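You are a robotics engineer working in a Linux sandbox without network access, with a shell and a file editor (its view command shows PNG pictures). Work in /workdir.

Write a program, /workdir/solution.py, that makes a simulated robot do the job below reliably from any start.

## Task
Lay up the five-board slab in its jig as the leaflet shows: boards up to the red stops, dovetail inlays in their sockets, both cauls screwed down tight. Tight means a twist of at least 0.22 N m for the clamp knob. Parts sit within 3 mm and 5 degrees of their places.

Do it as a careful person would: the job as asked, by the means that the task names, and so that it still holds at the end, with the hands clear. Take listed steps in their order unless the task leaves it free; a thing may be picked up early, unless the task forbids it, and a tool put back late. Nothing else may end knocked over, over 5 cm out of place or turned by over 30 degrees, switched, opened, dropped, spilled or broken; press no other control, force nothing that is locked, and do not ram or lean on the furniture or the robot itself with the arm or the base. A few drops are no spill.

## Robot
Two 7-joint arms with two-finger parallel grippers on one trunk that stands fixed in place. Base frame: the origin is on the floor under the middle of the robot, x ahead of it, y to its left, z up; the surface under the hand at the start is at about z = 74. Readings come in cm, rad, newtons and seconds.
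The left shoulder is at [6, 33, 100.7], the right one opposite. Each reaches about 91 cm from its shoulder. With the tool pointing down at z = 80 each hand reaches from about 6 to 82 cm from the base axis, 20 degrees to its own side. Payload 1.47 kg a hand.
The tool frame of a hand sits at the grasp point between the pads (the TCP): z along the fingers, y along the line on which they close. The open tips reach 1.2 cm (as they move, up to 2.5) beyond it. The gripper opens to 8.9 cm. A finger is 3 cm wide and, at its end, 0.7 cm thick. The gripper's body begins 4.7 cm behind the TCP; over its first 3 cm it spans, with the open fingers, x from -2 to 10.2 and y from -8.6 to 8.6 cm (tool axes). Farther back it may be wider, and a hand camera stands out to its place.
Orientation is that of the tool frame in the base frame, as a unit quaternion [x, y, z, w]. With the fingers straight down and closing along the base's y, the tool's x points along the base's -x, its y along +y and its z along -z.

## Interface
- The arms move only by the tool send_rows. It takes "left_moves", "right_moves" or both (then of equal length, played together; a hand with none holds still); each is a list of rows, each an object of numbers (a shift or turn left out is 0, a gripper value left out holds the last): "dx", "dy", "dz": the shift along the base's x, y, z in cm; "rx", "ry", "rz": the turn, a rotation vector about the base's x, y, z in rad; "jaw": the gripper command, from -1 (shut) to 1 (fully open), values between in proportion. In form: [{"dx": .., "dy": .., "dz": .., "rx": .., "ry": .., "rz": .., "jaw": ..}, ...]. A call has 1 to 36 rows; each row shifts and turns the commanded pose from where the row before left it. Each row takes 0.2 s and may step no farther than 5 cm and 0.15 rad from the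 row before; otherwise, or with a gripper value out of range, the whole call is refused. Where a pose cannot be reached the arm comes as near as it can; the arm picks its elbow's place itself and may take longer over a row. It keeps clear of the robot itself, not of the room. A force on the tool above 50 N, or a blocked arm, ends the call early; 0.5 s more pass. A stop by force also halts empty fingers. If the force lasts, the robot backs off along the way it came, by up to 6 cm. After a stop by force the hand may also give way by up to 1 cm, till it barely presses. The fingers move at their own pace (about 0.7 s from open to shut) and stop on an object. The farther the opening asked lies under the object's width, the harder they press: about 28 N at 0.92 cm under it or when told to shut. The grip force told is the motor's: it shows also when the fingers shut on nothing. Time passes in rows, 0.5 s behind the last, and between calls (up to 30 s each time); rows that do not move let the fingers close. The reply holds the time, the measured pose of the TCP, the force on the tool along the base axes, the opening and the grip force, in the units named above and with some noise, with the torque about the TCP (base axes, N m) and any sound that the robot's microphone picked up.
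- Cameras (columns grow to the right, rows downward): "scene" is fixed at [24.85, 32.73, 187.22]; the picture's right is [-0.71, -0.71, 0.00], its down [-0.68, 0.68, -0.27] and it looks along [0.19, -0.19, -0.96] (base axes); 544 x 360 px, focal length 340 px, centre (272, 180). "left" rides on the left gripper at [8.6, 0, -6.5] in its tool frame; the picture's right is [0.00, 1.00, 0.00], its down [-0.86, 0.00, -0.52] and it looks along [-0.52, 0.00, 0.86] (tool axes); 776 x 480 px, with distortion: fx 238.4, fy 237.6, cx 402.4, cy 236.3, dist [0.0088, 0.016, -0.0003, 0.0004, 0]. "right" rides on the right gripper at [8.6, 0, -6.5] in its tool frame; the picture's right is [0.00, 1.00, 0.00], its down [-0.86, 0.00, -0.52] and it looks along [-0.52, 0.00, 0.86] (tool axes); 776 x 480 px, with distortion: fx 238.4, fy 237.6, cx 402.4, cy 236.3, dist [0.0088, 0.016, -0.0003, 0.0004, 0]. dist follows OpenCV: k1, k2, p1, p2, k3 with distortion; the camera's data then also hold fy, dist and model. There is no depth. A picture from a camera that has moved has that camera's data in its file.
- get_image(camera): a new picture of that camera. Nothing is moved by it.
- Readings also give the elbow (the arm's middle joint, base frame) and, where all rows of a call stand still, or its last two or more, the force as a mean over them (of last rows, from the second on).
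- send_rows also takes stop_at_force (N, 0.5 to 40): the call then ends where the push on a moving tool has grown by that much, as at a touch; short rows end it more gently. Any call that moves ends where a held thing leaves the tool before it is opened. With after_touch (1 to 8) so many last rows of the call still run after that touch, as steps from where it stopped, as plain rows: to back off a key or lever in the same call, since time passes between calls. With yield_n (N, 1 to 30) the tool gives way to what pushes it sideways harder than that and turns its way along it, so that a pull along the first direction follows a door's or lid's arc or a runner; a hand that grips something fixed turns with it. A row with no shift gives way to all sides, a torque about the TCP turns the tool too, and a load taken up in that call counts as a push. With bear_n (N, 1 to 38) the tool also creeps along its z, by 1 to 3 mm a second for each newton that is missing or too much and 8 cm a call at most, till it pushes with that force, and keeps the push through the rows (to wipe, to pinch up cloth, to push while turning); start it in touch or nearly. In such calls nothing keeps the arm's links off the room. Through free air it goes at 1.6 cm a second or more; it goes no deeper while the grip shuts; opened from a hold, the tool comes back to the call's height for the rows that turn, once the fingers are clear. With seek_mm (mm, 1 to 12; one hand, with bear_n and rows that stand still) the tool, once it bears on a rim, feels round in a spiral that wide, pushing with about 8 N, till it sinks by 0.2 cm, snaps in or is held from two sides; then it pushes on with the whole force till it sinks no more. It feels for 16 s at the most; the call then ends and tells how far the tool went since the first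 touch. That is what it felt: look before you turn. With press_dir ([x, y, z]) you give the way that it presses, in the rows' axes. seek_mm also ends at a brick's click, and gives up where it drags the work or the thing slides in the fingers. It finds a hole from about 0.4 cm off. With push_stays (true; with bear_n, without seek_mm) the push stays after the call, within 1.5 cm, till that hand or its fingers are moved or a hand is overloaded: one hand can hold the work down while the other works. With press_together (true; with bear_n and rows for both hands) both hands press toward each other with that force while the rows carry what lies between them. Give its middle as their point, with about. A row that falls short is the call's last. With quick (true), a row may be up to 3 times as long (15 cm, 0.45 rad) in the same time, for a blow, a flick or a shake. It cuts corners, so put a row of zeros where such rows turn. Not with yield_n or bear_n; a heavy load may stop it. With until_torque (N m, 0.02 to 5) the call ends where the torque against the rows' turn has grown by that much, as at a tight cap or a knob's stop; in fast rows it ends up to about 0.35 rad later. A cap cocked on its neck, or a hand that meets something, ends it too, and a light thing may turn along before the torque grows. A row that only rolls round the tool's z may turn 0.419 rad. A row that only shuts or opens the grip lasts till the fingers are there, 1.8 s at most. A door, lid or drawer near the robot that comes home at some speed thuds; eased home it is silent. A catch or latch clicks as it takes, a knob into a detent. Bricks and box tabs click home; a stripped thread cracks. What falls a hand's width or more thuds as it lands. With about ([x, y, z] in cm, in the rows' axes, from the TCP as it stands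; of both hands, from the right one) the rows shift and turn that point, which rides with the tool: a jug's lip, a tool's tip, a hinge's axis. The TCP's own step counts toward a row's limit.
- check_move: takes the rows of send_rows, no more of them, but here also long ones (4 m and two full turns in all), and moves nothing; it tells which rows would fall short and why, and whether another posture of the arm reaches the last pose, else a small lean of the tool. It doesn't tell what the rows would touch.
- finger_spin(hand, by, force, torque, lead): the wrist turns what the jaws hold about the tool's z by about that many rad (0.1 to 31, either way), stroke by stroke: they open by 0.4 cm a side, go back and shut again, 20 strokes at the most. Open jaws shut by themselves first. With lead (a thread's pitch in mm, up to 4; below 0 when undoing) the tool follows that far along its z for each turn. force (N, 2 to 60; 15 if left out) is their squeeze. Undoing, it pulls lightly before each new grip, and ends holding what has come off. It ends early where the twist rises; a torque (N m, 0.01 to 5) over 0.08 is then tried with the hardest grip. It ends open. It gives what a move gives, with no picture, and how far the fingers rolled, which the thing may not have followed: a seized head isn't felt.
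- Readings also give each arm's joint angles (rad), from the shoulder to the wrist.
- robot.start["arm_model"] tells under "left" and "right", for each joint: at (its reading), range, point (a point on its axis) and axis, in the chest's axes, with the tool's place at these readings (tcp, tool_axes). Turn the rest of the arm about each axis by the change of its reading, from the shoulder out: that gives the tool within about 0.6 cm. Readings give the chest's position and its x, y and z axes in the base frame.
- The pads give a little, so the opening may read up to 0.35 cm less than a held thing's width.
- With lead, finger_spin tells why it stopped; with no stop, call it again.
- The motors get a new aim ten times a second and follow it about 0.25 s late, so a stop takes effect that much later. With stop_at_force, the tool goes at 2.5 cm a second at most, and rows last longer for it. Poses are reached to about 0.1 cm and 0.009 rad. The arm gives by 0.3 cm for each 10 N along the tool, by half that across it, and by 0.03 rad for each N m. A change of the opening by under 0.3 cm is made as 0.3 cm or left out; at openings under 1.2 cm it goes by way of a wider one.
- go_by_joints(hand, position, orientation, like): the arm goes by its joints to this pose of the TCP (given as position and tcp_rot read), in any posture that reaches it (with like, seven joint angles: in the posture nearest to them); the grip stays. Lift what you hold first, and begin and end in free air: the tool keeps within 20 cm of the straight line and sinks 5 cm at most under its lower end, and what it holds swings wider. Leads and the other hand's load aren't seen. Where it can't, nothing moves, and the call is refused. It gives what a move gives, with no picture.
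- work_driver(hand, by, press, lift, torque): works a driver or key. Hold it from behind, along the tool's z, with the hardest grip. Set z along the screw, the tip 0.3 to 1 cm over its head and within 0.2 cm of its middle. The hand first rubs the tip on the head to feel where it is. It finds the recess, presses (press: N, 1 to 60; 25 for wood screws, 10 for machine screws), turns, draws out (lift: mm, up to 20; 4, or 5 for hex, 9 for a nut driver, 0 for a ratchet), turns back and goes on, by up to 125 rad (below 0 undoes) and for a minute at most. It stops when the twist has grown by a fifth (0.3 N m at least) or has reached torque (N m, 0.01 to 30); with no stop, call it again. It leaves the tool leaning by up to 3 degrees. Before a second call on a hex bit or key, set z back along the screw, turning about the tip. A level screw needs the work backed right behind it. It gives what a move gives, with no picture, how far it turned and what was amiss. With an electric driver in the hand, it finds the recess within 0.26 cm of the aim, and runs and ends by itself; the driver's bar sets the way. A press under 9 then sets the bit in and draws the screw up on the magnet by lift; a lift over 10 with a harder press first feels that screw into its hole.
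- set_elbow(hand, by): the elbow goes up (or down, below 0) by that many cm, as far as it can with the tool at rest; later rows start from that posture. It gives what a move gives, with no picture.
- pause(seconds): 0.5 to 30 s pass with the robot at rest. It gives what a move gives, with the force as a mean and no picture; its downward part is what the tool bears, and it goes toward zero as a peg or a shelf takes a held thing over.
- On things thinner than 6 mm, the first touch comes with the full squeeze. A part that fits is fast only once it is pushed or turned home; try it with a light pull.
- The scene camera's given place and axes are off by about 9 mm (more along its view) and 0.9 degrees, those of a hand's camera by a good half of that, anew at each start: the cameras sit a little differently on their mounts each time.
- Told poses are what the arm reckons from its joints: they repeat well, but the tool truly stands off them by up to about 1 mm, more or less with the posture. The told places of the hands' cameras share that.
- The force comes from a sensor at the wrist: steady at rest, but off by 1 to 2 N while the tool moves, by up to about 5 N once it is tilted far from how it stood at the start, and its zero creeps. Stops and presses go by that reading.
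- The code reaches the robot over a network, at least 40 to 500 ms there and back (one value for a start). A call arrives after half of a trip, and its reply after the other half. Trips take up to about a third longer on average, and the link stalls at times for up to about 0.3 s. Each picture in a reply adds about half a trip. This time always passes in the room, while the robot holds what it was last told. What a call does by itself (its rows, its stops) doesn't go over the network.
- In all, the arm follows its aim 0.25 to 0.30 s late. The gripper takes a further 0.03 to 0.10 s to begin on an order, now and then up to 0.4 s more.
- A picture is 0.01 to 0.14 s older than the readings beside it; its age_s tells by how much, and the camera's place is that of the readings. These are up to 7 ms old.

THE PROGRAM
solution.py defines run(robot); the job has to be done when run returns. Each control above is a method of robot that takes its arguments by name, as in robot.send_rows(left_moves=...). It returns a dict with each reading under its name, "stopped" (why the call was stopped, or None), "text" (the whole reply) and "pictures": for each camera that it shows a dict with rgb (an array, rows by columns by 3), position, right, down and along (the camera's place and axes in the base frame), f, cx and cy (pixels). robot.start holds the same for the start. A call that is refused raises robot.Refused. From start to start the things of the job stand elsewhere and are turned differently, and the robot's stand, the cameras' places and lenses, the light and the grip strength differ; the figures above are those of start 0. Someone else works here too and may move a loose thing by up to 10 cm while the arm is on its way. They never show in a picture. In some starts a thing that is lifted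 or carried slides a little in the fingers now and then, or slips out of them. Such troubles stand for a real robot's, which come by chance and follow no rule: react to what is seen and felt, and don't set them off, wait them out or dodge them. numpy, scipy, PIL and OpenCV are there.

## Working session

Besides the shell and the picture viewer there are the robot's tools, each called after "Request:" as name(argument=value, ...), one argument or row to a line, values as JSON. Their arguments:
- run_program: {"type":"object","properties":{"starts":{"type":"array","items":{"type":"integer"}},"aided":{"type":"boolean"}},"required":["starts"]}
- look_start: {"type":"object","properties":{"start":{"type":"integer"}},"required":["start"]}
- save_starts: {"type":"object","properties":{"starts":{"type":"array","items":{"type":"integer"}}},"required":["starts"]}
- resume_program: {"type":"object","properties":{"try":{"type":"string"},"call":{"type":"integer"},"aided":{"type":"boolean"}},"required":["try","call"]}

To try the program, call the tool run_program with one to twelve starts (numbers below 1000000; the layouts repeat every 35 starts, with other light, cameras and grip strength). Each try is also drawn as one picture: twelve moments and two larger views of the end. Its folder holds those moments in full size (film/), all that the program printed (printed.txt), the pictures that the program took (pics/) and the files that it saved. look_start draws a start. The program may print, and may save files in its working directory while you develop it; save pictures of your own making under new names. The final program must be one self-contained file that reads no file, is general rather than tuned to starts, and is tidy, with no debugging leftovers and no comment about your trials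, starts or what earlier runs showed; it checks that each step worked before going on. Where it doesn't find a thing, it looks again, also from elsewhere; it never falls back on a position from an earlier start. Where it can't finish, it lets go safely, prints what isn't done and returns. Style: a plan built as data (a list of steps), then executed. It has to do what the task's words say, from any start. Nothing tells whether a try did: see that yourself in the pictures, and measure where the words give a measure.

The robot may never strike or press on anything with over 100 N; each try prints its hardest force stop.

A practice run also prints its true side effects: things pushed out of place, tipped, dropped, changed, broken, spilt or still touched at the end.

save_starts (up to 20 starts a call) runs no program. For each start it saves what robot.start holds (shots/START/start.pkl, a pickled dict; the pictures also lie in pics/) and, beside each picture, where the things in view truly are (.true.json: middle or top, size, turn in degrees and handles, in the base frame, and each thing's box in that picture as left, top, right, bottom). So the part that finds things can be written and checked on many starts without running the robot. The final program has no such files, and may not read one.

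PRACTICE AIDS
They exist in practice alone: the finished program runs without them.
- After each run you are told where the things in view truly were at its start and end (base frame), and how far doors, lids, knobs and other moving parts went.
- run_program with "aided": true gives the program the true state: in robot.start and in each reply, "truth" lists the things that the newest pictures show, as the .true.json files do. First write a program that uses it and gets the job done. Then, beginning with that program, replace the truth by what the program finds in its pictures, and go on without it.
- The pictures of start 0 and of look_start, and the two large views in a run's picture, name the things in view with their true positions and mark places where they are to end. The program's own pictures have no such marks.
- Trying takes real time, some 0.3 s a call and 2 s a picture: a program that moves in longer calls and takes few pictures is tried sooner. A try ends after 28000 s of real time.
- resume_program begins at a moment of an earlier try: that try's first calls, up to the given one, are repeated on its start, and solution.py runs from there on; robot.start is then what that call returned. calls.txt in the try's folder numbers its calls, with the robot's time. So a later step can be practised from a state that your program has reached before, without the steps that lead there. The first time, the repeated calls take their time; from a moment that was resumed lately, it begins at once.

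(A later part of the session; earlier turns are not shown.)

```bash
cd /workdir && cat dev/src/b_vision.py
```

```text
# ---------------------------------------------------------------- pictures

# How far a measured pose may be off in each of its six directions before the fit (cm, rad).
LYING = np.array([1.0, 1.0, 0.03, 0.002, 0.002, 0.5])
FREE = np.array([1.0, 1.0, 1.0, 0.1, 0.1, 0.5])
ARM_ERROR = np.array([0.03, 0.03, 0.03, 0.001, 0.001, 0.001])


def tints_of(rgb):
    logs = np.log(rgb + 1.0)
    return np.stack([logs[..., 0] - logs[..., 1], logs[..., 1] - logs[..., 2], np.log(rgb.mean(axis=-1) + 1)], axis=-1)


@dataclass
class Fit:
    """A pose measured in one view, with the share of the edges that were in sight and that matched."""
    pose: np.ndarray
    seen: float = 0.0
    support: float = 0.0
    information: np.ndarray = None


class View:
    """One picture of a hand camera. The mount is the correction of the camera's told pose."""

    def __init__(self, picture, tool, opening, mount, bench_tint):
        self.rgb = np.asarray(picture["rgb"], np.float32)
        self.focal = np.array([picture["f"], picture["fy"]])
        self.centre = np.array([picture["cx"], picture["cy"]])
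        self.distortion = picture["dist"]
        self.told = pose_at(*picture["position"])
        axes = np.transpose([picture["right"], picture["down"], picture["along"]])
        self.told[:3, :3] = Rotation.from_matrix(axes).as_matrix()
        self.tool, self.hand, self.bench_tint = tool, hand_shape(round(opening, 1)), bench_tint
        self.camera = self.told if mount is None else self.told @ mount
        self.hand_margin = 0.9 if mount is None else 0.15

    @property
    def eye(self):
        return self.camera[:3, 3]

    def project(self, points):
        local = (points - self.eye) @ self.camera[:3, :3]
        depth = np.maximum(local[:, 2], 0.01)
        x, y = np.clip(local[:, 0] / depth, -4, 4), np.clip(local[:, 1] / depth, -4, 4)
        k1, k2, p1, p2, k3 = self.distortion
        r2 = x * x + y * y
        gain = 1 + r2 * (k1 + r2 * (k2 + r2 * k3))
        bent = np.c_[x * gain + 2 * p1 * x * y + p2 * (r2 + 2 * x * x),
                     y * gain + p1 * (r2 + 2 * y * y) + 2 * p2 * x * y]
        return bent * self.focal + self.centre

    def sees(self, points, others=()):
        """Which points lie in the picture, hidden neither by the hand nor by the other things."""
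        pixels = self.project(points)
        seen = ((pixels > 4) & (pixels < np.array(self.rgb.shape[1::-1]) - 5)).all(axis=1)
        seen[seen] = ~self.hand.hides(self.tool, points[seen], self.eye, self.hand_margin)
        for other in others:
            seen[seen] = ~other.kind.shape.hides(other.pose, points[seen], self.eye, -0.05)
        return seen

    def colours(self, pixels):
        pixels = pixels.astype(np.float32)
        return cv2.remap(self.rgb, pixels[..., 0], pixels[..., 1], cv2.INTER_CUBIC, borderMode=cv2.BORDER_REPLICATE)

    def plan_view(self, middle, half, cell):
        """A level square about a point, as a grid of points and the tints that the picture has there."""
        steps = np.arange(-half, half + cell / 2, cell)
        grid = np.stack(np.meshgrid(steps, steps, [0.0], indexing="ij"), axis=-1)[:, :, 0] + middle
        rgb = self.colours(self.project(grid.reshape(-1, 3)).reshape(len(steps), -1, 2))
        return grid, tints_of(cv2.GaussianBlur(np.clip(rgb, 0, 255), (0, 0), 0.7))

    def common_tints(self, middle, depth, others=()):
        """The tints of a level strip across the bench, the commonest first."""
        grid, tints = self.plan_view(middle, 45, 1.5)
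        in_strip = abs(grid[..., 0] - middle[0]) < depth
        tints = tints[in_strip][self.sees(grid[in_strip], others)]
        modes = []
        while len(tints) and len(modes) < 4:
            kinship = np.exp(-0.5 * (((tints[:, None] - tints) / [0.04, 0.04, 0.25]) ** 2).sum(axis=2))
            weights = kinship[np.argmax(kinship.sum(axis=1))]
            modes.append(weights @ tints / weights.sum())
            tints = tints[weights < 0.2]
        return modes

    def likeness(self, kind, tints):
        return np.exp(-0.25 * (((tints - self.bench_tint - kind.tint) / kind.spread) ** 2).sum(axis=-1) ** 1.5)


class EdgeScan:
    """The picture's contrast along short lines across each visible edge point of a shape."""

    def __init__(self, view, shape, pose, others, span):
        points = apply(pose, shape.points)
        facing = ~shape.hides(pose, points, view.eye, -0.02)
        self.chosen = np.flatnonzero(facing)[view.sees(points[facing], others)]
        self.weights = shape.weights[self.chosen]
        self.seen = self.weights.sum() / max(shape.weights[facing].sum(), 1)
        if len(self.chosen) < 8:
            self.seen = 0.0
            return
        self.points = points = points[self.chosen]
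        pixels = view.project(points)
        slopes = np.stack([view.project(points + 0.01 * axis) - pixels for axis in np.eye(3)], axis=2) / 0.01
        along = np.einsum("nij,nj->ni", slopes, shape.tangents[self.chosen] @ pose[:3, :3].T)
        along /= np.linalg.norm(along, axis=1, keepdims=True) + 1e-9
        across = np.c_[-along[:, 1], along[:, 0]]
        pull = np.einsum("ni,nij->nj", across, slopes)
        self.jacobian = np.c_[pull, np.cross(points - pose[:3, 3], pull)]
        reach = int(min(60, 3 + (abs(self.jacobian @ span.T)).sum(axis=1).max()))
        offsets = np.arange(-2 * reach - 2, 2 * reach + 3) / 2
        lines = pixels[:, None] + offsets[:, None] * across[:, None]
        rgb = np.mean([view.colours(lines + k * along[:, None]) for k in (-1.2, 0, 1.2)], axis=0)
        self.offsets = offsets[2:-2]
        self.contrast = np.linalg.norm(rgb[:, 4:] + rgb[:, 3:-1] - rgb[:, 1:-3] - rgb[:, :-4], axis=2) / 3
        self.strength = self.contrast ** 2 / (self.contrast ** 2 + (3 + 0.05 * rgb[:, 2:-2].mean(axis=2)) ** 2)

    def votes(self, twists, coarseness):
        """How much contrast each twist lays the edges on; they may be off by that share of the whole range."""
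        crest = self.contrast / (cv2.dilate(self.contrast, np.ones((1, 5))) + 1e-6)
        width = 1 + 2 * int(coarseness * np.median(np.ptp(self.jacobian @ twists.T, axis=1)) / 3)
        worth = cv2.blur(cv2.dilate(self.strength * crest, np.ones((1, width))), (width, 1))
        columns = np.rint(2 * (self.jacobian @ twists.T - self.offsets[0])).astype(int)
        return self.weights @ np.take_along_axis(worth, np.clip(columns, 0, len(self.offsets) - 1), axis=1)

    def nearest_edges(self):
        """For each line, how far off the nearest good edge lies (pixels) and how clear it is."""
        before, here, after = self.contrast[:, :-2], self.contrast[:, 1:-1], self.contrast[:, 2:]
        peaks = (here >= before) & (here > after)
        best = np.argmax(peaks * np.sqrt(here) * np.exp(-0.5 * (self.offsets[1:-1] / 1.5) ** 2), axis=1)
        at = np.arange(len(best)), best
        fine = 0.25 * (before[at] - after[at]) / np.minimum(before[at] - 2 * here[at] + after[at], -1e-6)
        return self.offsets[best + 1] + np.clip(fine, -0.25, 0.25), peaks[at] * self.strength[:, 1:-1][at]


def search_span(x=0.0, y=0.0, z=0.0, roll=0.0, pitch=0.0, yaw=0.0):
    return np.r_[x, y, z, np.radians([roll, pitch, yaw])]


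def fit_edges(views, shape, pose, span=None, slack=LYING, others=(), axes=None, focus=None):
    """Fit a shape to some pictures: a grid search within the span, then robust least squares.

    Span and slack are taken along the given axes (the base's by default). With a focus, the
    edges near that point count most.
    """
    def scans_at(pose, ways):
        return [scan for scan in (EdgeScan(view, shape, pose, others, ways) for view in views) if scan.seen]

    frame = np.kron(np.eye(2), np.eye(3) if axes is None else axes)
    for shrink in (1.0, 0.3) if span is not None else ():
        ways = np.diag(span * shrink)[span > 0] @ frame.T
        count = 13 if len(ways) <= 3 else 7
        twists = np.array(list(product(np.linspace(-1, 1, count), repeat=len(ways)))) @ ways
        scans = scans_at(pose, ways)
        if not scans:
            return Fit(pose)
        pose = twisted(pose, twists[np.argmax(sum(scan.votes(twists, 1 / count) for scan in scans))])
    start, prior = pose, frame @ np.diag(slack ** -2.0) @ frame.T
    for scale in (1.2, 0.7, 0.5):
        scans = scans_at(pose, np.zeros((1, 6)))
        if not scans:
            return Fit(pose)
        findings = [(scan.chosen, scan.jacobian, *scan.nearest_edges()) for scan in scans]
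        chosen, jacobian, offsets, clarity = map(np.concatenate, zip(*findings))
        worth = shape.weights[chosen] * clarity
        if focus is not None:
            worth /= 1 + (np.linalg.norm(apply(pose, shape.points[chosen]) - focus, axis=1) / 4) ** 2
        step, so_far = np.zeros(6), twist_between(start, pose)
        for _ in range(4):
            weights = worth / (1 + ((offsets - jacobian @ step) / scale) ** 2) ** 2
            information = jacobian.T @ (weights[:, None] * jacobian) + prior
            step = np.linalg.solve(information, jacobian.T @ (weights * offsets) - prior @ so_far)
        pose = twisted(pose, step)
    matched = clarity * (abs(offsets - jacobian @ step) < 0.8)
    along_x = abs(shape.tangents[chosen, 0]) > 0.4
    shares = shape.weights[chosen] ** 2 * [along_x, ~along_x]
    support = np.mean([matched @ share / (share.sum() + 0.5) for share in shares])
    return Fit(pose, max(scan.seen for scan in scans), support, information)


def colour_peaks(view, kind, level, others, middle=None, half=50.0):
    """Rough poses at which a patch of the kind's colour and size lies at the given level."""
    cell = 0.25 if kind.small else 0.4
    middle = view.eye if middle is None else middle
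    grid, tints = view.plan_view([*middle[:2], level + kind.size[2] * (0.6 if kind.small else 1)], half, cell)
    like = view.likeness(kind, tints).astype(np.float32)
    coloured = like > 0.05
    like[coloured] *= view.sees(grid[coloured], others)
    size = np.array([2.6, 2.6] if kind.small else kind.size[:2]) / 2
    rim = 2.2 if kind.small else 1.2
    steps = np.arange(-int((np.hypot(*size) + rim) / cell), int((np.hypot(*size) + rim) / cell) + 1) * cell
    spots = np.stack(np.meshgrid(steps, steps, indexing="ij"), axis=-1)
    yaws = [0] if kind.small else range(-90, 90, 4)
    scores = []
    for yaw in yaws:
        outside = (abs(spots @ pose_at(yaw=yaw)[:2, :2]) - size).max(axis=2)
        body, border = outside < 0, (outside > rim - 1) & (outside < rim)
        kernel = body / body.sum() - 0.7 * border / border.sum()
        scores.append(cv2.filter2D(like, -1, kernel.astype(np.float32), borderType=cv2.BORDER_CONSTANT))
    score, turn = np.max(scores, axis=0), np.argmax(scores, axis=0)
    peaks = []
    while len(peaks) < (12 if kind.small else 3) and score.max() > 0.17:
        at = np.unravel_index(np.argmax(score), score.shape)
        peaks.append(pose_at(*grid[at][:2], level, yaws[turn[at]]))
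        score[(abs(apply(inverse(peaks[-1]), grid)[..., :2]) < size + 1.3).all(axis=2)] = 0
    return peaks


def colour_match(view, kind, pose, others=()):
    """How much of the thing's top has its colour."""
    long = np.argmax(kind.size[:2])
    spots = np.zeros((24, 3))
    spots[:, long], spots[:, 2] = np.linspace(-0.42, 0.42, 24) * kind.size[long], kind.size[2]
    spots = apply(pose, spots)
    spots = spots[view.sees(spots, others)]
    if not len(spots):
        return 0.0
    rgb = np.clip(view.colours(view.project(spots)[None])[0], 0, 255)
    return float(view.likeness(kind, np.median(tints_of(rgb), axis=0)))


def measure(view, kind, rough, others=()):
    """The best fit of a thing that lies flat near a rough pose, whichever way round it is."""
    if kind.small:
        turns, span = np.arange(0, kind.period, 22.5), search_span(0.9, 0.9, yaw=12)
    else:
        turns, span = np.arange(0, kind.period, 180), search_span(1.0, 1.0, yaw=3.5)
    fits = [fit_edges([view], kind.shape, rough @ pose_at(yaw=turn), span, others=others) for turn in turns]
    return max(fits, key=lambda fit: fit.support)


def is_apart(kind, pose, things):
    """Whether a part at a pose has its middle outside all of the things, and so is none of them."""
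    return all(thing.kind.shape.gap(thing.pose, [Thing(kind, pose).middle])[0] > 0.6 for thing in things)


def detect(view, kind, level, known, middle, half):
    """The things of a kind, other than the known ones, that lie flat at a level around a point."""
    peaks = [peak for peak in colour_peaks(view, kind, level, known, middle, half) if is_apart(kind, peak, known)]
    found = []
    for fit in sorted((measure(view, kind, peak, known) for peak in peaks), key=lambda fit: -fit.support):
        if (fit.support > 0.55 and fit.seen > 0.7 and colour_match(view, kind, fit.pose, known) > 0.1
                and is_apart(kind, fit.pose, [*known, *(Thing(kind, other.pose) for other in found)])):
            found.append(fit)
    return found


def colour_volume(views, kind, known, corner, counts, cell):
    """For a grid of points in space, how well all the views that see a point agree that it has the kind's colour."""
    points = corner + cell * np.indices(counts).reshape(3, -1).T
    likes = []
    for view in views:
        like = view.likeness(kind, tints_of(cv2.GaussianBlur(view.rgb, (0, 0), 1.2))).astype(np.float32)
        pixels = view.project(points).astype(np.float32).reshape(counts[0], -1, 2)
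        likes.append(np.sqrt(cv2.remap(like, pixels, None, cv2.INTER_LINEAR)).ravel())
    likes, volume = np.array(likes), np.zeros(len(points))
    worth = np.flatnonzero(np.sort(likes, axis=0)[-2] > 0.15)
    seen = np.array([view.sees(points[worth], known) for view in views])
    volume[worth] = np.where(seen, likes[:, worth], 1).min(axis=0) * np.minimum(seen.sum(axis=0), 2) ** 2 / 4
    return gaussian_filter(volume.reshape(counts), 0.8)


def filling_poses(volume, kind, corner, cell):
    """Poses, the best first, at which the kind's shape just fills a lump of the volume: a random search."""
    def scores(places, turns):
        spots = (np.einsum("nij,pj->inp", turns.as_matrix(), probes) + (places - corner).T[..., None]) / cell
        return map_coordinates(volume, spots, order=1) @ weights

    dice, heart = np.random.default_rng(0), pose_at(z=-kind.size[2] / 2)
    probes = dice.uniform(-1, 1, (3000, 3)) * (np.divide(kind.size, 2) + 1.3)
    gaps = kind.shape.gap(heart, probes)
    probes, weights = np.vstack([probes[gaps < 0][:90], probes[gaps > 0.4][:90]]), np.repeat([1, -0.8], 90) / 90
    chance = gaussian_filter(volume, 1 / cell).ravel() ** 3 + 1e-15
    cells = dice.choice(chance.size, 1500, p=chance / chance.sum())
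    places = corner + cell * np.transpose(np.unravel_index(cells, volume.shape))
    most_slant = np.pi if kind.small else 0.2
    turns = Rotation.from_euler("ZYX", dice.uniform(-1, 1, (1500, 3)) * [np.pi, most_slant, most_slant])
    levers = np.sqrt(np.sum(np.square(kind.size)) - np.square(kind.size)) / 2
    best = scores(places, turns)
    for size, keep in zip(np.geomspace(0.9, 0.08, 90), np.geomspace(1500, 60, 90).astype(int)):
        new_places = places + turns.apply(dice.normal(0, size, places.shape) * np.sqrt(kind.size) / 2)
        new_turns = turns * Rotation.from_rotvec(dice.normal(0, size, places.shape) * 1.5 / levers)
        new = scores(new_places, new_turns)
        chosen = (np.arange(len(new)) + len(new) * (new > best))[np.argsort(-np.maximum(best, new))[:keep]]
        best, places = np.r_[best, new][chosen], np.r_[places, new_places][chosen]
        turns = Rotation.concatenate([turns, new_turns])[chosen]
    return [twisted(np.eye(4), twist) @ heart for twist in np.c_[places, turns.as_rotvec()][best > 0.1]]


def locate(views, kind, known, middle, half, least_merit):
    """The fit of a stray thing that lies in any attitude, on or against others, around a point of the bench."""
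    def merit(fit):
        """The fit's support, less a share for sinking into the bench or other things, or for floating over them."""
        outline = apply(fit.pose, shape.points)
        gaps = [thing.kind.shape.gap(thing.pose, outline).min() for thing in known]
        gap = min(outline[:, 2].min() - middle[2], *gaps)
        misfit = max(0, -gap - 0.15, min(gap - 0.2, 0.4))
        return fit.support + 0.015 * fit.pose[2, 2] - 0.5 * misfit if is_apart(kind, fit.pose, kin) else -1.0

    def fit_near(pose, way):
        pose = kind.turned(pose, roll=180 * (kind is CAUL and slant(pose) > 90))
        return fit_edges(views, shape, pose, search_span(way, way, way), np.array([1, 1, 1, 0.3, 0.3, 0.3]), known)

    shape, cell, corner = kind.shape.evened(), max(0.25, half / 50), middle - [half, half, 0]
    kin = [thing for thing in known if thing.kind is kind]
    volume = colour_volume(views, kind, known, corner, (np.array([2 * half, 2 * half, 12]) / cell).astype(int), cell)
    alike = {"yaw": 180} if kind in BOARD_KINDS else {"yaw": 22.5} if kind is KNOB else {"roll": 90}
    guesses = [kind.turned(rough, **angles)
               for rough in filling_poses(volume, kind, corner, cell)[:60:6] for angles in ({}, alike)]
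    fits = [fit_near(pose, 0.5) for guess in guesses for pose in (guess, kind.levelled(guess))]
    for keep in (4, 1):
        fits += [fit_near(kind.turned(fit.pose, pitch=pitch, **angles), way)
                 for fit in sorted(fits, key=merit)[-keep:]
                 for pitch, angles, way in product((0, 180), ({}, alike), (0.3, 0.9))]
    return max((fit for fit in fits if merit(fit) > least_merit), key=merit, default=None)


def find_jig(view, rough=None):
    """The jig's pose in all six directions, as a camera that is not calibrated yet sees it."""
    def guesses():
        if rough is not None:
            yield from (shifted(rough, [x, y, 0]) for x, y in ((0, 0), *product((-1, 1), repeat=2)))
        for tint in view.common_tints([58, view.eye[1], BENCH_Z], 30):
            view.bench_tint = tint - JIG.tint
            for peak in colour_peaks(view, JIG, BENCH_Z, ())[:1]:
                yield from (peak, peak @ pose_at(yaw=180))

    for guess in guesses():
        fits = [fit_edges([view], JIG.shape, raised(guess, height), search_span(1.8, 1.8, yaw=3), FREE)
                for height in (-0.8, 0, 0.8)]
        best = max(fits, key=lambda fit: fit.support)
        best = fit_edges([view], JIG.shape, best.pose, search_span(0.3, 0.3, 0.5), FREE)
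        if best.support > 0.68 and best.seen > 0.5:
            return best
    return None


def find_leaflet(view, jig):
    """The leaflet's stand, from the near edge of its pale sheet beyond the jig."""
    def is_pale(points):
        tints = tints_of(np.clip(view.colours(view.project(points.reshape(-1, 3)).reshape(len(points), -1, 2)), 0, 255))
        pale = (tints[..., 2] - view.bench_tint[2] > 0.45) & (tints[..., 0] < view.bench_tint[0] - 0.08)
        pale[pale] = view.sees(points[pale])
        return pale

    def rim_contrast(pose):
        rim = apply(pose, LEAFLET.shape.points)
        inside, outside = is_pale(rim + np.multiply.outer([-0.06, 0.1], rim - rim.mean(axis=0)))
        return inside.sum() - 2 * outside.sum()

    level, half = jig[2, 3], LEAFLET.size[1] / 2
    grid = view.plan_view([*view.eye[:2], level], 80, 0.5)[0]
    patch = (is_pale(grid) & (apply(inverse(jig), grid)[..., 0] > STUD_X)).astype(np.uint8)
    count, labels, stats, _ = cv2.connectedComponentsWithStats(cv2.morphologyEx(patch, cv2.MORPH_OPEN, np.ones((2, 2))))
    if count < 2:
        return None
    spots, feet = grid[labels == 1 + np.argmax(stats[1:, cv2.CC_STAT_AREA])], []
    for yaw in range(-30, 31, 2):
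        turned = apply(pose_at(yaw=-yaw), spots)
        foot = turned[turned[:, 0] < np.percentile(turned[:, 0], 0.3) + 1.5]
        feet.append((len(foot), yaw, foot[:, 0].min(), foot[:, 1].mean()))
    _, yaw, front, y = max(feet)
    guesses = [pose_at(yaw=yaw) @ pose_at(front + ahead, y, level, turn) @ pose_at(y=aside)
               for ahead, turn, aside in product((-2, 0, 2), (-4, 0, 4), np.linspace(-half, half, 23))]
    fits = [fit_edges([view], LEAFLET.shape, guess, search_span(2, 2.5, yaw=4))
            for guess in sorted(guesses, key=rim_contrast)[-8:]]
    return max((fit for fit in fits if fit.support > 0.72), key=lambda fit: fit.support, default=None)


def solve_mount(sightings, bench_z):
    """The camera's mount and the jig's pose that best explain (view, fit) pairs and the felt bench height."""
    def misfit(unknowns):
        mount, jig = twisted(np.eye(4), unknowns[:6]), twisted(level_jig, np.r_[unknowns[6:9], 0, 0, unknowns[9]])
        errors = [scale @ twist_between(fit.pose, view.camera @ inverse(view.told @ mount) @ jig)
                  for (view, fit), scale in zip(sightings, scales)]
        return np.r_[np.concatenate(errors), (jig[2, 3] - bench_z) / 0.02, unknowns[:6] / FREE]

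    first = sightings[0][1].pose
    level_jig = pose_at(*first[:2, 3], bench_z, heading(first))
    scales = [np.linalg.cholesky(np.linalg.inv(np.linalg.inv(fit.information) + np.diag(ARM_ERROR ** 2))).T
              for _, fit in sightings]
    solution = least_squares(misfit, np.zeros(10), loss="soft_l1", f_scale=2, x_scale=np.r_[FREE, 1, 1, 1, 0.1])
    jig = twisted(level_jig, np.r_[solution.x[6:9], 0, 0, solution.x[9]])
    return twisted(np.eye(4), solution.x[:6]), jig, float(np.sqrt(np.mean(solution.fun ** 2)))
```

```bash
cd /workdir && cat dev/src/d_bench.py
```

```text
# ---------------------------------------------------------------- the bench

STOCK = {**{kind: 1 for kind in BOARD_KINDS}, CAUL: 2, INLAY: 7, KNOB: 4}
TILTS = (0, 10, -10, 20, -20, 30, -30, 38, 45, 52)
SPARES = (2.0, 1.3, 0.8)  # how much wider than a part the jaws open, as there is room
FLAT = 5.0  # a part that slants less than this lies flat
EYE_HEIGHTS = (14, 17, 20, 24, 28, 33, 39)
HANDY_SPOT = pose_at(45, 0, BENCH_Z)  # where the hands have the most freedom
STROKES = ((0, 270), (0, 225), (0, 180), (0, 135), (16, 135), (-16, 135), (16, 90), (-16, 90),
           (24, 90), (-24, 90), (30, 90), (24, 45), (-24, 45), (30, 45))  # tilt and angle for turning a knob


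@dataclass(eq=False)
class Grip:
    """A way to hold a part: the tool's pose in the part's frame. Only an exact grip will do for fitting it."""
    tool: np.ndarray
    width: float
    cost: float
    exact: bool


def grip_at(x, y, z, width, yaw, tilt, cost, exact, lean=0.0):
    z = max(z, 0.25 + 1.5 * abs(np.sin(np.radians(tilt))) + (width / 2 + 1.1) * abs(np.sin(np.radians(lean))))
    return Grip(tips_at(x, y, z, width, yaw, tilt, lean), width, cost + abs(tilt) / 12 + abs(lean) / 3, exact)


def small_grip(z, width, yaw, tilt, cost, exact, aside=0.0):
    """A grip that keeps the pads on the middle of a small part however far the hand is tilted."""
    ahead = 0.8 * np.sin(np.radians(tilt)) + aside
    return grip_at(*apply(pose_at(yaw=yaw), [ahead, 0, z]), width, yaw, tilt, cost, exact)


@lru_cache(maxsize=None)
def flat_grips(kind):
    """The grips for a part that lies on its proper face."""
    if kind is INLAY:
        return [small_grip(1.2, 3.6, yaw, tilt, 0, True) for yaw in (90, -90) for tilt in TILTS[:5]]
    if kind is KNOB:
        return [small_grip(0.55, KNOB_WIDTH, yaw, tilt, 0, True) for yaw in range(0, 360, 45) for tilt in TILTS[:5]]
    if kind is CAUL:
        return [grip_at(sign * along, 0, 0.3, 3.0, 90 - 90 * sign, tilt, abs(along) / 6, along > 5 and abs(tilt) <= 20)
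                for sign in (1, -1) for along in (0, 3, -3, 5.7, -5.7) for tilt in TILTS[:6]]
    return [grip_at(0, along, 0.3, BOARD_WIDTH, yaw, tilt, (along / 4) ** 2, lean == 0, lean)
            for yaw, along, tilt, lean in product((90, -90), (0, 2, -2, 4, -4, 6, -6), TILTS[:7], (0, 5, -5, 9, -9))]


def rough_grips(kind, pose, cost):
    """Grips from above that will do to shift a part, whichever way it lies."""
    corners, level_axis = apply(pose, kind.shape.corners), pose[:3, np.argmin(abs(pose[2, :3]))]
    bearing = np.degrees(np.arctan2(level_axis[1], level_axis[0]))
    frame = pose_at(*Thing(kind, pose).middle[:2], corners[:, 2].min(), bearing)
    to_part = inverse(pose) @ frame
    for yaw in range(0, 360, 15):
        closing = (to_part @ pose_at(yaw=yaw))[:3, 1]
        width, squareness = np.ptp(kind.shape.corners @ closing), kind.face_toward(closing) @ closing
        for tilt, aside, depth in product(TILTS, (0, 1, -1), (1.8, 0.8)) if width < 5.2 else ():
            extra = cost + 4 * (squareness < 0.99) + 3 * abs(aside) + 3 * (depth < 1)
            ahead = aside * (1 if kind.small else 3)
            grip = small_grip(np.ptp(corners[:, 2]) - depth, width, yaw, tilt, extra, False, ahead)
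            grip.tool = to_part @ grip.tool
            yield grip


def grips_for(kind, pose, exact):
    """The grips for a part at a pose; a small part that does not lie flat cannot be gripped exactly."""
    askew = slant(pose) > FLAT
    face_up = slant(pose) < (FLAT if kind.small else 45)
    grips = [grip for grip in flat_grips(kind) if face_up and (grip.exact or not exact)]
    if not exact and (kind.small or askew):
        grips += rough_grips(kind, kind.levelled(pose), 0)
        grips += rough_grips(kind, pose, 4) if askew else ()
    return grips


class Bench:
    """What is known of the things on the bench, and where a hand can go among them."""

    def __init__(self):
        self.jig, self.things, self.lost = None, [], []

    @property
    def level(self):
        return BENCH_Z if self.jig is None else self.jig[2, 3]

    def loose(self, kind=None):
        return [thing for thing in self.things if thing.kind in ([kind] if kind else STOCK) and not thing.placed]

    def missing(self, kind):
        return sum(thing.kind is kind for thing in self.things) < STOCK[kind]

    def lose(self, thing):
        """Note that a thing is no longer where it was thought to be, but probably near there."""
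        self.things, thing.placed = self.others(thing), False
        thing.failures += 1
        self.lost.append(thing)

    def add(self, kind, pose):
        """Note a thing that has come into sight: the nearest lost one of its kind, if there is any."""
        kin = [thing for thing in self.lost if thing.kind is kind]
        found = min(kin, key=lambda thing: distance(thing.pose, pose), default=Thing(kind, pose))
        found.pose = kind.levelled(pose) if slant(pose) < FLAT * kind.small + 1 else pose
        self.lost = [thing for thing in self.lost if thing is not found]
        self.things.append(found)

    def in_place(self, kind, place, leeway=0.2):
        """The part that sits in a place, however it got there, or None; it may be higher by the leeway."""
        reach = 1.1 if kind is KNOB else 0.5  # the two arms' reckonings of one spot differ by some millimetres
        for thing in self.things:
            x, y, z = (inverse(place) @ thing.pose)[:3, 3]
            turn = wrap(heading(thing.pose) - heading(place), kind.period) * (kind is not KNOB)
            square = max(slant(thing.pose), abs(turn)) < FLAT
            if thing.kind is kind and np.hypot(x, y) < reach and -0.3 < z < leeway and square:
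                thing.placed = True
                return thing
        return None

    def when_clamped(self):
        """The bench as it will be with the cauls on the slab and a knob on every stud."""
        later, rails = copy(self), (-RAIL_Y, RAIL_Y)
        later.things = self.others(*self.loose(CAUL))
        later.things += [Thing(CAUL, self.jig @ pose_at(0, y, SLAB_TOP)) for y in rails]
        later.things += [Thing(KNOB, self.jig @ pose_at(x, y, THREAD_TOP)) for x in (-STUD_X, STUD_X) for y in rails]
        return later

    def others(self, *things):
        return [thing for thing in self.things if thing not in things]

    def clearance(self, points, radii=0.0, ignore=None):
        least = np.inf
        for thing in self.others(ignore):
            if np.min(np.linalg.norm(points - thing.pose[:3, 3], axis=1) - radii) < thing.kind.shape.radius + 3:
                least = min(least, np.min(thing.kind.shape.gap(thing.pose, points) - radii))
        return least

    def hand_clearance(self, tool, opening, ignore=None):
        if hand_bottom(tool, opening) < self.level:
            return -1.0
        balls = hand_balls(round(opening, 1))
        return self.clearance(apply(tool, balls[:, :3]), balls[:, 3], ignore)

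    def leeway(self, arm, poses):
        """How much more room than they need the hand and its load have on their way through these poses."""
        balls = hand_balls(round(arm.opening, 1))
        if arm.load:
            load = apply(arm.load_pose, arm.load.kind.shape.points)
            balls = np.vstack([balls, np.c_[load, np.zeros(len(load))]])
        halfway = [twisted(a, twist_between(a, b) / 2) for a, b in zip(poses, poses[1:])]
        gaps = [self.clearance(apply(tool, balls[:, :3]), balls[:, 3]) for tool in [arm.aim, *halfway, *poses]]
        return min(*gaps, 2) - min(1.5, gaps[0] - 0.15, gaps[-1] - 0.15)

    def travel(self, arm, target):
        """Take the hand to a pose in free air, no higher than the things in between require."""
        start, floor = arm.aim, max(arm.aim[2, 3], target[2, 3])
        ways = [[target]] if not arm.load and min(start[2, 3], target[2, 3]) > self.level + 6.5 else []
        for height in floor + np.arange(0, 14, 1.5):
            up, over = raised(start, height - start[2, 3]), raised(target, height - target[2, 3])
            ways.append([up, over, target])
        for height, back in product((floor, floor + 3, floor + 8, floor + 13), (8, 16)):
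            up, over = raised(start, height - start[2, 3]), raised(target, height - target[2, 3])
            detour = [shifted(up, [-back, 0, 0]), shifted(over, [-back, 0, 0])]
            ways += [[up, *detour, over, target], [*detour, target]]
        narrow = []
        for stations in ways:
            poses = arm.route(stations, 2.5)
            if max(arm.posture(tool)[0] for tool in poses) < max(64.5, arm.posture(start)[0] + 0.1):
                narrow.append((self.leeway(arm, poses), stations))
                if narrow[-1][0] > 0:
                    return arm.move(*stations)
        leeway, stations = max(narrow, key=lambda way: way[0], default=(-np.inf, None))
        if leeway < -1.5 or arm.follow(arm.route(stations, 0.5), stop_at_force=6):
            raise Trouble(f"no clear way for the {arm.name} hand")

    def viewpoint(self, arm, points, yaws):
        """The nearest pose from which the hand's camera has all the points in sight."""
        middle, options = (points.min(axis=0) + points.max(axis=0)) / 2, []
        home = (arm.shoulder - middle) * [1, 1, 0]
        home /= np.linalg.norm(home)
        for rank, yaw in enumerate(yaws):
            tool = tool_pose(middle, yaw)
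            for height, angle, back in product(EYE_HEIGHTS, (0, 10, 20, 30), (-12, -6, 0, 4, 8, 13, 19, 26)):
                eye = tool[:3, 0] * height * np.tan(np.radians(angle)) + home * back + [0, 0, height]
                cost = np.linalg.norm(eye) + 0.3 * abs(back) + 3 * rank
                options.append((cost, shifted(tool, eye - tool[:3, :3] @ CAMERA_SEAT)))
        for _, tool in sorted(options, key=lambda option: option[0]):
            x, y, z = (apply(inverse(tool), points) - CAMERA_SEAT).T
            inward, aside = np.degrees(np.arctan2(-x, z)), abs(y) / np.hypot(x, z)
            in_sight = (inward > -8) & (((inward < 36) & (aside < 1.15)) | ((inward < 55) & (aside < 0.2)))
            if in_sight.all() and arm.strain(tool) < 0.7 and self.hand_clearance(tool, MAX_OPENING) > 2:
                return tool
        return None

    def remeasure(self, view, thing):
        span = search_span(0.5, 0.5, yaw=8 if thing.kind.small else 2)
        return fit_edges([view], thing.kind.shape, thing.pose, span, others=self.others(thing))

    def confirms(self, view, thing):
        """Whether a picture from just above a thing has it where it was; of a caul it shows only the sides well."""
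        fit = self.remeasure(view, thing)
        if thing.kind is CAUL:
            return fit.support > 0.36 and np.linalg.norm((inverse(thing.pose) @ fit.pose)[1:3, 3]) < 0.4
        return fit.support > thing.least_support - 0.1 * thing.kind.small and distance(fit.pose, thing.pose) < 0.5

    def observe(self, view, middle, half):
        """Bring the loose things around a point up to date with a picture."""
        for thing in self.loose():
            if np.linalg.norm(thing.pose[:2, 3] - middle[:2]) < half:
                fit = self.remeasure(view, thing)
                if fit.support > thing.least_support and fit.seen > 0.7:
                    thing.pose = fit.pose
                elif fit.seen > 0.8:
                    self.lose(thing)
        for kind in STOCK:
            if kind.small or self.missing(kind):
                for fit in detect(view, kind, self.level, self.things, middle, half + (0 if kind.small else 14)):
                    self.add(kind, fit.pose)

    def opening_for(self, tool, width, ignore, spares=SPARES):
        """How wide the jaws can be on the way down to a grip, or None if there is no room."""
        for spare in spares:
            gaps = (self.hand_clearance(backed(tool, lift), width + spare, ignore) for lift in (0, 2, HOVER))
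            if all(gap > 0.2 * spare for gap in gaps):
                return width + spare
        return None

    def holds(self, arms, thing, pose, exact):
        """The (cost, arm, grip) that reach a thing at a pose, the cheapest first; a grip tried twice costs more."""
        holds = [(grip.cost + thing.grips_tried.count(grip) // 2 * 3 + arm.effort(pose @ grip.tool), arm, grip)
                 for grip, arm in product(grips_for(thing.kind, pose, exact), arms)]
        return sorted((hold for hold in holds if np.isfinite(hold[0])), key=lambda hold: hold[0])

    def roomy_holds(self, arms, thing, pose, spares=SPARES):
        """The holds, exact or not, for which the fingers have room."""
        return ((cost, arm, grip) for cost, arm, grip in self.holds(arms, thing, pose, False)
                if self.opening_for(pose @ grip.tool, grip.width, thing, spares))

    def transfer(self, arms, thing, pose, goals):
        """The cheapest (cost, arm, grip, goal) that takes a thing from a pose to one of the goals, or None."""
        best = None
        for cost, arm, grip in self.holds(arms, thing, pose, True):
            if best and cost >= best[0]:
                break
            roll = arm.posture(pose @ grip.tool)[2]
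            ends = [(arm.effort(goal @ grip.tool) + abs(arm.posture(goal @ grip.tool)[2] - roll) / 400, goal)
                    for goal in goals]
            ends = sorted((end for end in ends if np.isfinite(end[0])), key=lambda end: end[0])
            opening = self.opening_for(pose @ grip.tool, grip.width, thing) if ends else None
            for extra, goal in ends if opening else ():
                if self.opening_for(goal @ grip.tool, grip.width, thing, (0.8,)):
                    total = cost + extra + (grip.width + 2.0 - opening)
                    best = min(best or (np.inf,), (total, arm, grip, goal), key=lambda option: option[0])
                    break
        return best

    def stroke_for(self, arms, knob):
        """The (arm, grip, angle) for long clockwise strokes at a knob on its stud, with the most upright hand."""
        for (tilt, angle), arm, yaw in product(STROKES, arms, range(0, 360, 45)):
            grip = small_grip(0.5, KNOB_WIDTH, yaw, tilt, 0, True)
            tools = [knob.pose @ pose_at(yaw=-turn) @ grip.tool for turn in range(0, angle + 1, 15)]
            if all(np.isfinite(arm.effort(tool)) and self.hand_clearance(tool, KNOB_WIDTH + 1.2, knob) > 0.15
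                   for tool in tools):
                return arm, grip, angle
        raise Trouble("the knob cannot be reached for turning")

    def slide_for(self, arms, thing):
        """The (arm, tool, shift) by which finger tips pressed on a part can slide it free for a grip, or None."""
        kind = thing.kind
        frame = pose_at(*thing.middle, heading(thing.pose) + 90 * np.argmax(kind.size[:2]))
        outline = apply(thing.pose, kind.shape.points)
        outline = outline[outline[:, 2] > thing.middle[2] - 0.5]
        top = np.ptp(kind.heights(kind.levelled(thing.pose))) / 2
        least, slides = min(0, self.clearance(outline, ignore=thing)) - 0.15, []
        for way, direction in product((1.5, 3, 5, 8, 12), range(0, 360, 45 if kind.small else 90)):
            shift = way * (frame @ pose_at(yaw=direction))[:3, 0]
            on_bench = apply(inverse(self.jig), thing.middle + shift)[0] > -STUD_X or shift[0] > -0.3
            gaps = (self.clearance(outline + share * shift, ignore=thing) for share in (0.25, 0.5, 0.75, 1))
            if on_bench and all(gap > least for gap in gaps):
                holds = islice(self.roomy_holds(arms, thing, shifted(thing.pose, shift), (2.0,)), 1)
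                slides += [(cost + way / 4, shift, direction % 180 == 0 and not kind.small) for cost, _, _ in holds]
        for _, shift, lengthwise in sorted(slides, key=lambda slide: slide[0]):
            leads = np.array([8, 11, 4, 0]) * np.sign(shift @ frame[:3, 0]) if lengthwise else [0]
            for tilt, lead, arm, yaw in product((0, 20, 38), leads, arms, range(0, 360, 45)):
                press = frame @ tips_at(lead, 0, top + 1.5 * np.sin(np.radians(tilt)), 0, yaw, tilt)
                tools = [shifted(press, share * shift) for share in (0, 0.3, 0.6, 1)]
                if all(np.isfinite(arm.effort(tool)) and self.hand_clearance(tool, 0, thing) > 0 for tool in tools):
                    return arm, press, shift
        return None

    def resting_places(self, thing):
        """Free spots beside the jig, or on the slab, where a part can be set down to be gripped anew."""
        if thing.kind.small:
            spots = [(x, y, 0) for x in (-13, -8, -3, 2, 7, 12) for y in (-20, -25, -30, -36, -42, 21, 30)]
            if thing.kind is INLAY and sum(other.placed for other in self.things) >= len(BOARDS):
                spots += [(x, y, SLAB_TOP) for x in (-7.7, -3.3, 1.1, 5.5) for y in (-RAIL_Y, RAIL_Y - 0.5)]
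        elif thing.kind is CAUL:
            spots = [(x, y, 0) for x in (-3, 2) for y in (-19, -22, -26, -30, -35)]
        else:
            spots = [(x, y, 0) for x in (-13, -7, 0, 7, 12) for y in (31, 36)]
        for spot in spots:
            turns = range(0, 360, 45 if thing.kind.small else 180)
            poses = [self.jig @ pose_at(*spot, yaw) for yaw in turns]
            lift = 1.6 if spot[2] else 0
            for pose in poses:
                if self.clearance(apply(raised(pose, lift), thing.kind.shape.points[::3]), ignore=thing) > 1.5:
                    yield pose

    def attitudes(self, thing):
        """Pairs of a pose at which to let a part go and the pose in which it then lies, in its resting place's frame.

        A part on its side is let go on an edge, so near to upright that it falls that way, or else
        as it is. One that is upside down is first laid on its side.
        """
        kind = thing.kind
        face = kind.face_toward(thing.pose[2, :3])
        righting = (20 if kind.small else 41, 0)
        angles = {1: [(0, 0)], 0: [righting, (90, 90)], -1: [(105, 90), (180, 180)]}[round(face[2])]
        for pair, face in product(angles, [(0, 1, 0), (0, -1, 0)] if face[2] < 0 else [face]):
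            poses = [kind.tipped(np.eye(4), face, angle) for angle in pair]
            yield [raised(pose, -kind.heights(pose).min()) for pose in poses]

    def landings(self, arms, thing, attitude, toward):
        """The (arm, grip, place) for setting a part down in an attitude, one for each place, the handiest first."""
        def can_let_go(grip):
            tool = attitude @ grip.tool
            return (tool[2, 2] < -0.55 and abs(tool[2, 1]) < (0.4 if thing.kind.small else 0.8)
                    and hand_bottom(tool, grip.width + 1.3) > 0.05)

        holds = (hold for hold in self.holds(arms, thing, thing.pose, False)
                 if can_let_go(hold[2]) and self.opening_for(thing.pose @ hold[2].tool, hold[2].width, thing))
        options, used = [], set()
        for (cost, arm, grip), place in product(islice(holds, 24), self.resting_places(thing)):
            tool = place @ attitude @ grip.tool
            turn = abs(arm.posture(tool)[2] - arm.posture(thing.pose @ grip.tool)[2])
            way = distance(thing.pose, tool) + distance(tool, toward)
            options.append((cost + arm.effort(tool) + turn / 200 + way / 30 + 8 * (1 + tool[2, 2]), arm, grip, place))
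        for cost, arm, grip, place in sorted(options, key=lambda option: option[0]):
            tool = place @ attitude @ grip.tool
            if np.isfinite(cost) and id(place) not in used and self.opening_for(tool, grip.width, thing, (1.3,)):
                used.add(id(place))
                yield arm, grip, place

    def relay(self, arms, thing, goals):
        """The (arm, grip, pose of letting go, pose of rest) after which a part can go to a goal, or is better off."""
        for let_go, rest in self.attitudes(thing):
            better = None
            for arm, grip, place in self.landings(arms, thing, let_go, goals[0]):
                plan = arm, grip, place @ let_go, place @ rest
                if self.transfer(arms, thing, place @ rest, goals):
                    return plan
                handier = distance(place, HANDY_SPOT) < distance(thing.pose, HANDY_SPOT) - 4
                if handier or slant(rest) < slant(thing.pose) - FLAT:
                    better = better or plan
            if better:
                return better
        return None
```

```bash
cd /workdir && grep -n -i -E 'pink|PIC|STEP' runs/026_start164/log.txt | sed -n 1,200p | grep -v 'detect [a-z ]* $' | grep -B1 -i pink | cut -c1-170 | head -50
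```

```text
47:  #40 PIC left
51: > detect pink board (78.87 18.16 73.96|13.1 -0.0 -0.0)0.64
--
164:  #101 PIC left
166:    fit re-observe pink board seen 0.78 sup 0.65 col 0.96 [ 0.04 -0.26]
--
253:  #154 PIC left
259:== STEP 7 lay the pink board after call 154 cpu 28
262:  #157 PIC left
263:    fit re-observe pink board seen 1.00 sup 0.62 col 0.97 [-0.09 -0.01]
269:  #161 PIC left
270:    fit re-confirms pink board seen 0.92 sup 0.63 col 0.53 [-0.02  0.22]
275:  #166 PIC left
280: > pick left pink board (78.82 17.89 73.99|13.1 -0.0 -0.0) grip (-0.00 0.79 2.94|-90.0 -20.0 0.0) exact True load (-0.57 -0.00 2.91|-90.0 0.0 20.4)
283:  #169 PIC left
291: > release pink board in jig (-5.41 -0.63 3.02|-0.1 -0.1 -0.0)
--
534:  #354 PIC right
540: > lose pink board (57.14 -4.97 76.91|-0.2 0.0 0.0) by miss TRUE [('pink ', [57.2, -5.0, 78.0], 90.0, 0)]
541:!! #354 push the boards up to the stops: the pink board is not seen in its place
--
552:  #365 PIC right
553: > look_round pink board [57.14 -4.97 76.46] 10 views 3 -> [57.12 -5.   77.88] (57.12 -5.00 76.88|179.5 -0.1 0.1) slant 0 sup 0.85 TRUE [('pink ', [57.2, -5.0, 78.0],
554:    fit re-observe pink board seen 0.91 sup 0.87 col 0.89 [-0.01  0.  ]
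557:    fit re-observe pink board seen 0.92 sup 0.84 col 0.96 [0.02 0.  ]
560:    fit re-observe pink board seen 0.90 sup 0.85 col 0.90 [ 0.01 -0.03]
563: > relay pink board None
571: > lose pink board (57.20 -17.08 76.88|179.6 -0.0 0.1) by slide_clear TRUE [('pink ', [57.2, -11.6, 77.7], 90.0, 7)]
--
582:  #381 PIC right
583: > look_round pink board [ 57.2  -17.08  76.46] 10 views 3 -> [ 57.12 -11.46  77.91] (57.13 -11.49 78.91|179.1 -0.6 -1.3) slant 179 sup 0.53 TRUE [('pink ', [57.2, -1
585:    fit re-observe pink board seen 0.51 sup 0.68 col 0.86 [-0.01  0.  ]
589:    fit re-observe pink board seen 0.61 sup 0.54 col 0.97 [-0.07 -0.  ]
593:    fit re-observe pink board seen 0.48 sup 0.41 col 0.91 [0.  0.3]
596: > relay pink board None
604: > lose pink board (56.94 -23.51 78.91|179.1 -0.6 -1.3) by slide_clear TRUE []
--
615:  #397 PIC right
616: > look_round pink board [ 56.93 -23.49  76.46] 10 views 3 -> None TRUE [('pink ', [57.2, -11.7, 77.7], 90.0, 7)]
--
643:  #406 PIC right
644: > look_round pink board [ 51.38 -21.95  76.46] 10 views 3 -> [ 57.14 -11.77  77.64] (57.14 -11.89 76.64|179.9 -0.1 7.0) slant 7 sup 0.82 TRUE [('pink ', [57.2, -11.7
647:    fit re-observe pink board seen 0.95 sup 0.87 col 0.92 [-0.01  0.04]
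652:    fit re-observe pink board seen 1.00 sup 0.90 col 0.93 [ 0.01 -0.02]
657:    fit re-observe pink board seen 0.50 sup 0.93 col 0.94 [ 0.05 -0.03]
660: > relay pink board left slant 7 0 0 from (57.14 -11.75 81.67|-90.1 0.0 0.0) to (53.56 25.55 79.01|-90.2 6.9 0.1)
664:  #410 PIC left
666:    fit re-observe pink board seen 0.97 sup 0.88 col 0.86 [0.08 0.13]
673: > lose pink board (57.22 -11.74 76.62|-179.7 -0.1 6.8) by miss TRUE [('pink ', [57.2, -11.7, 77.7], 90.0, 7)]
674:!! #414 push the boards up to the stops: the fingers missed the pink board
```

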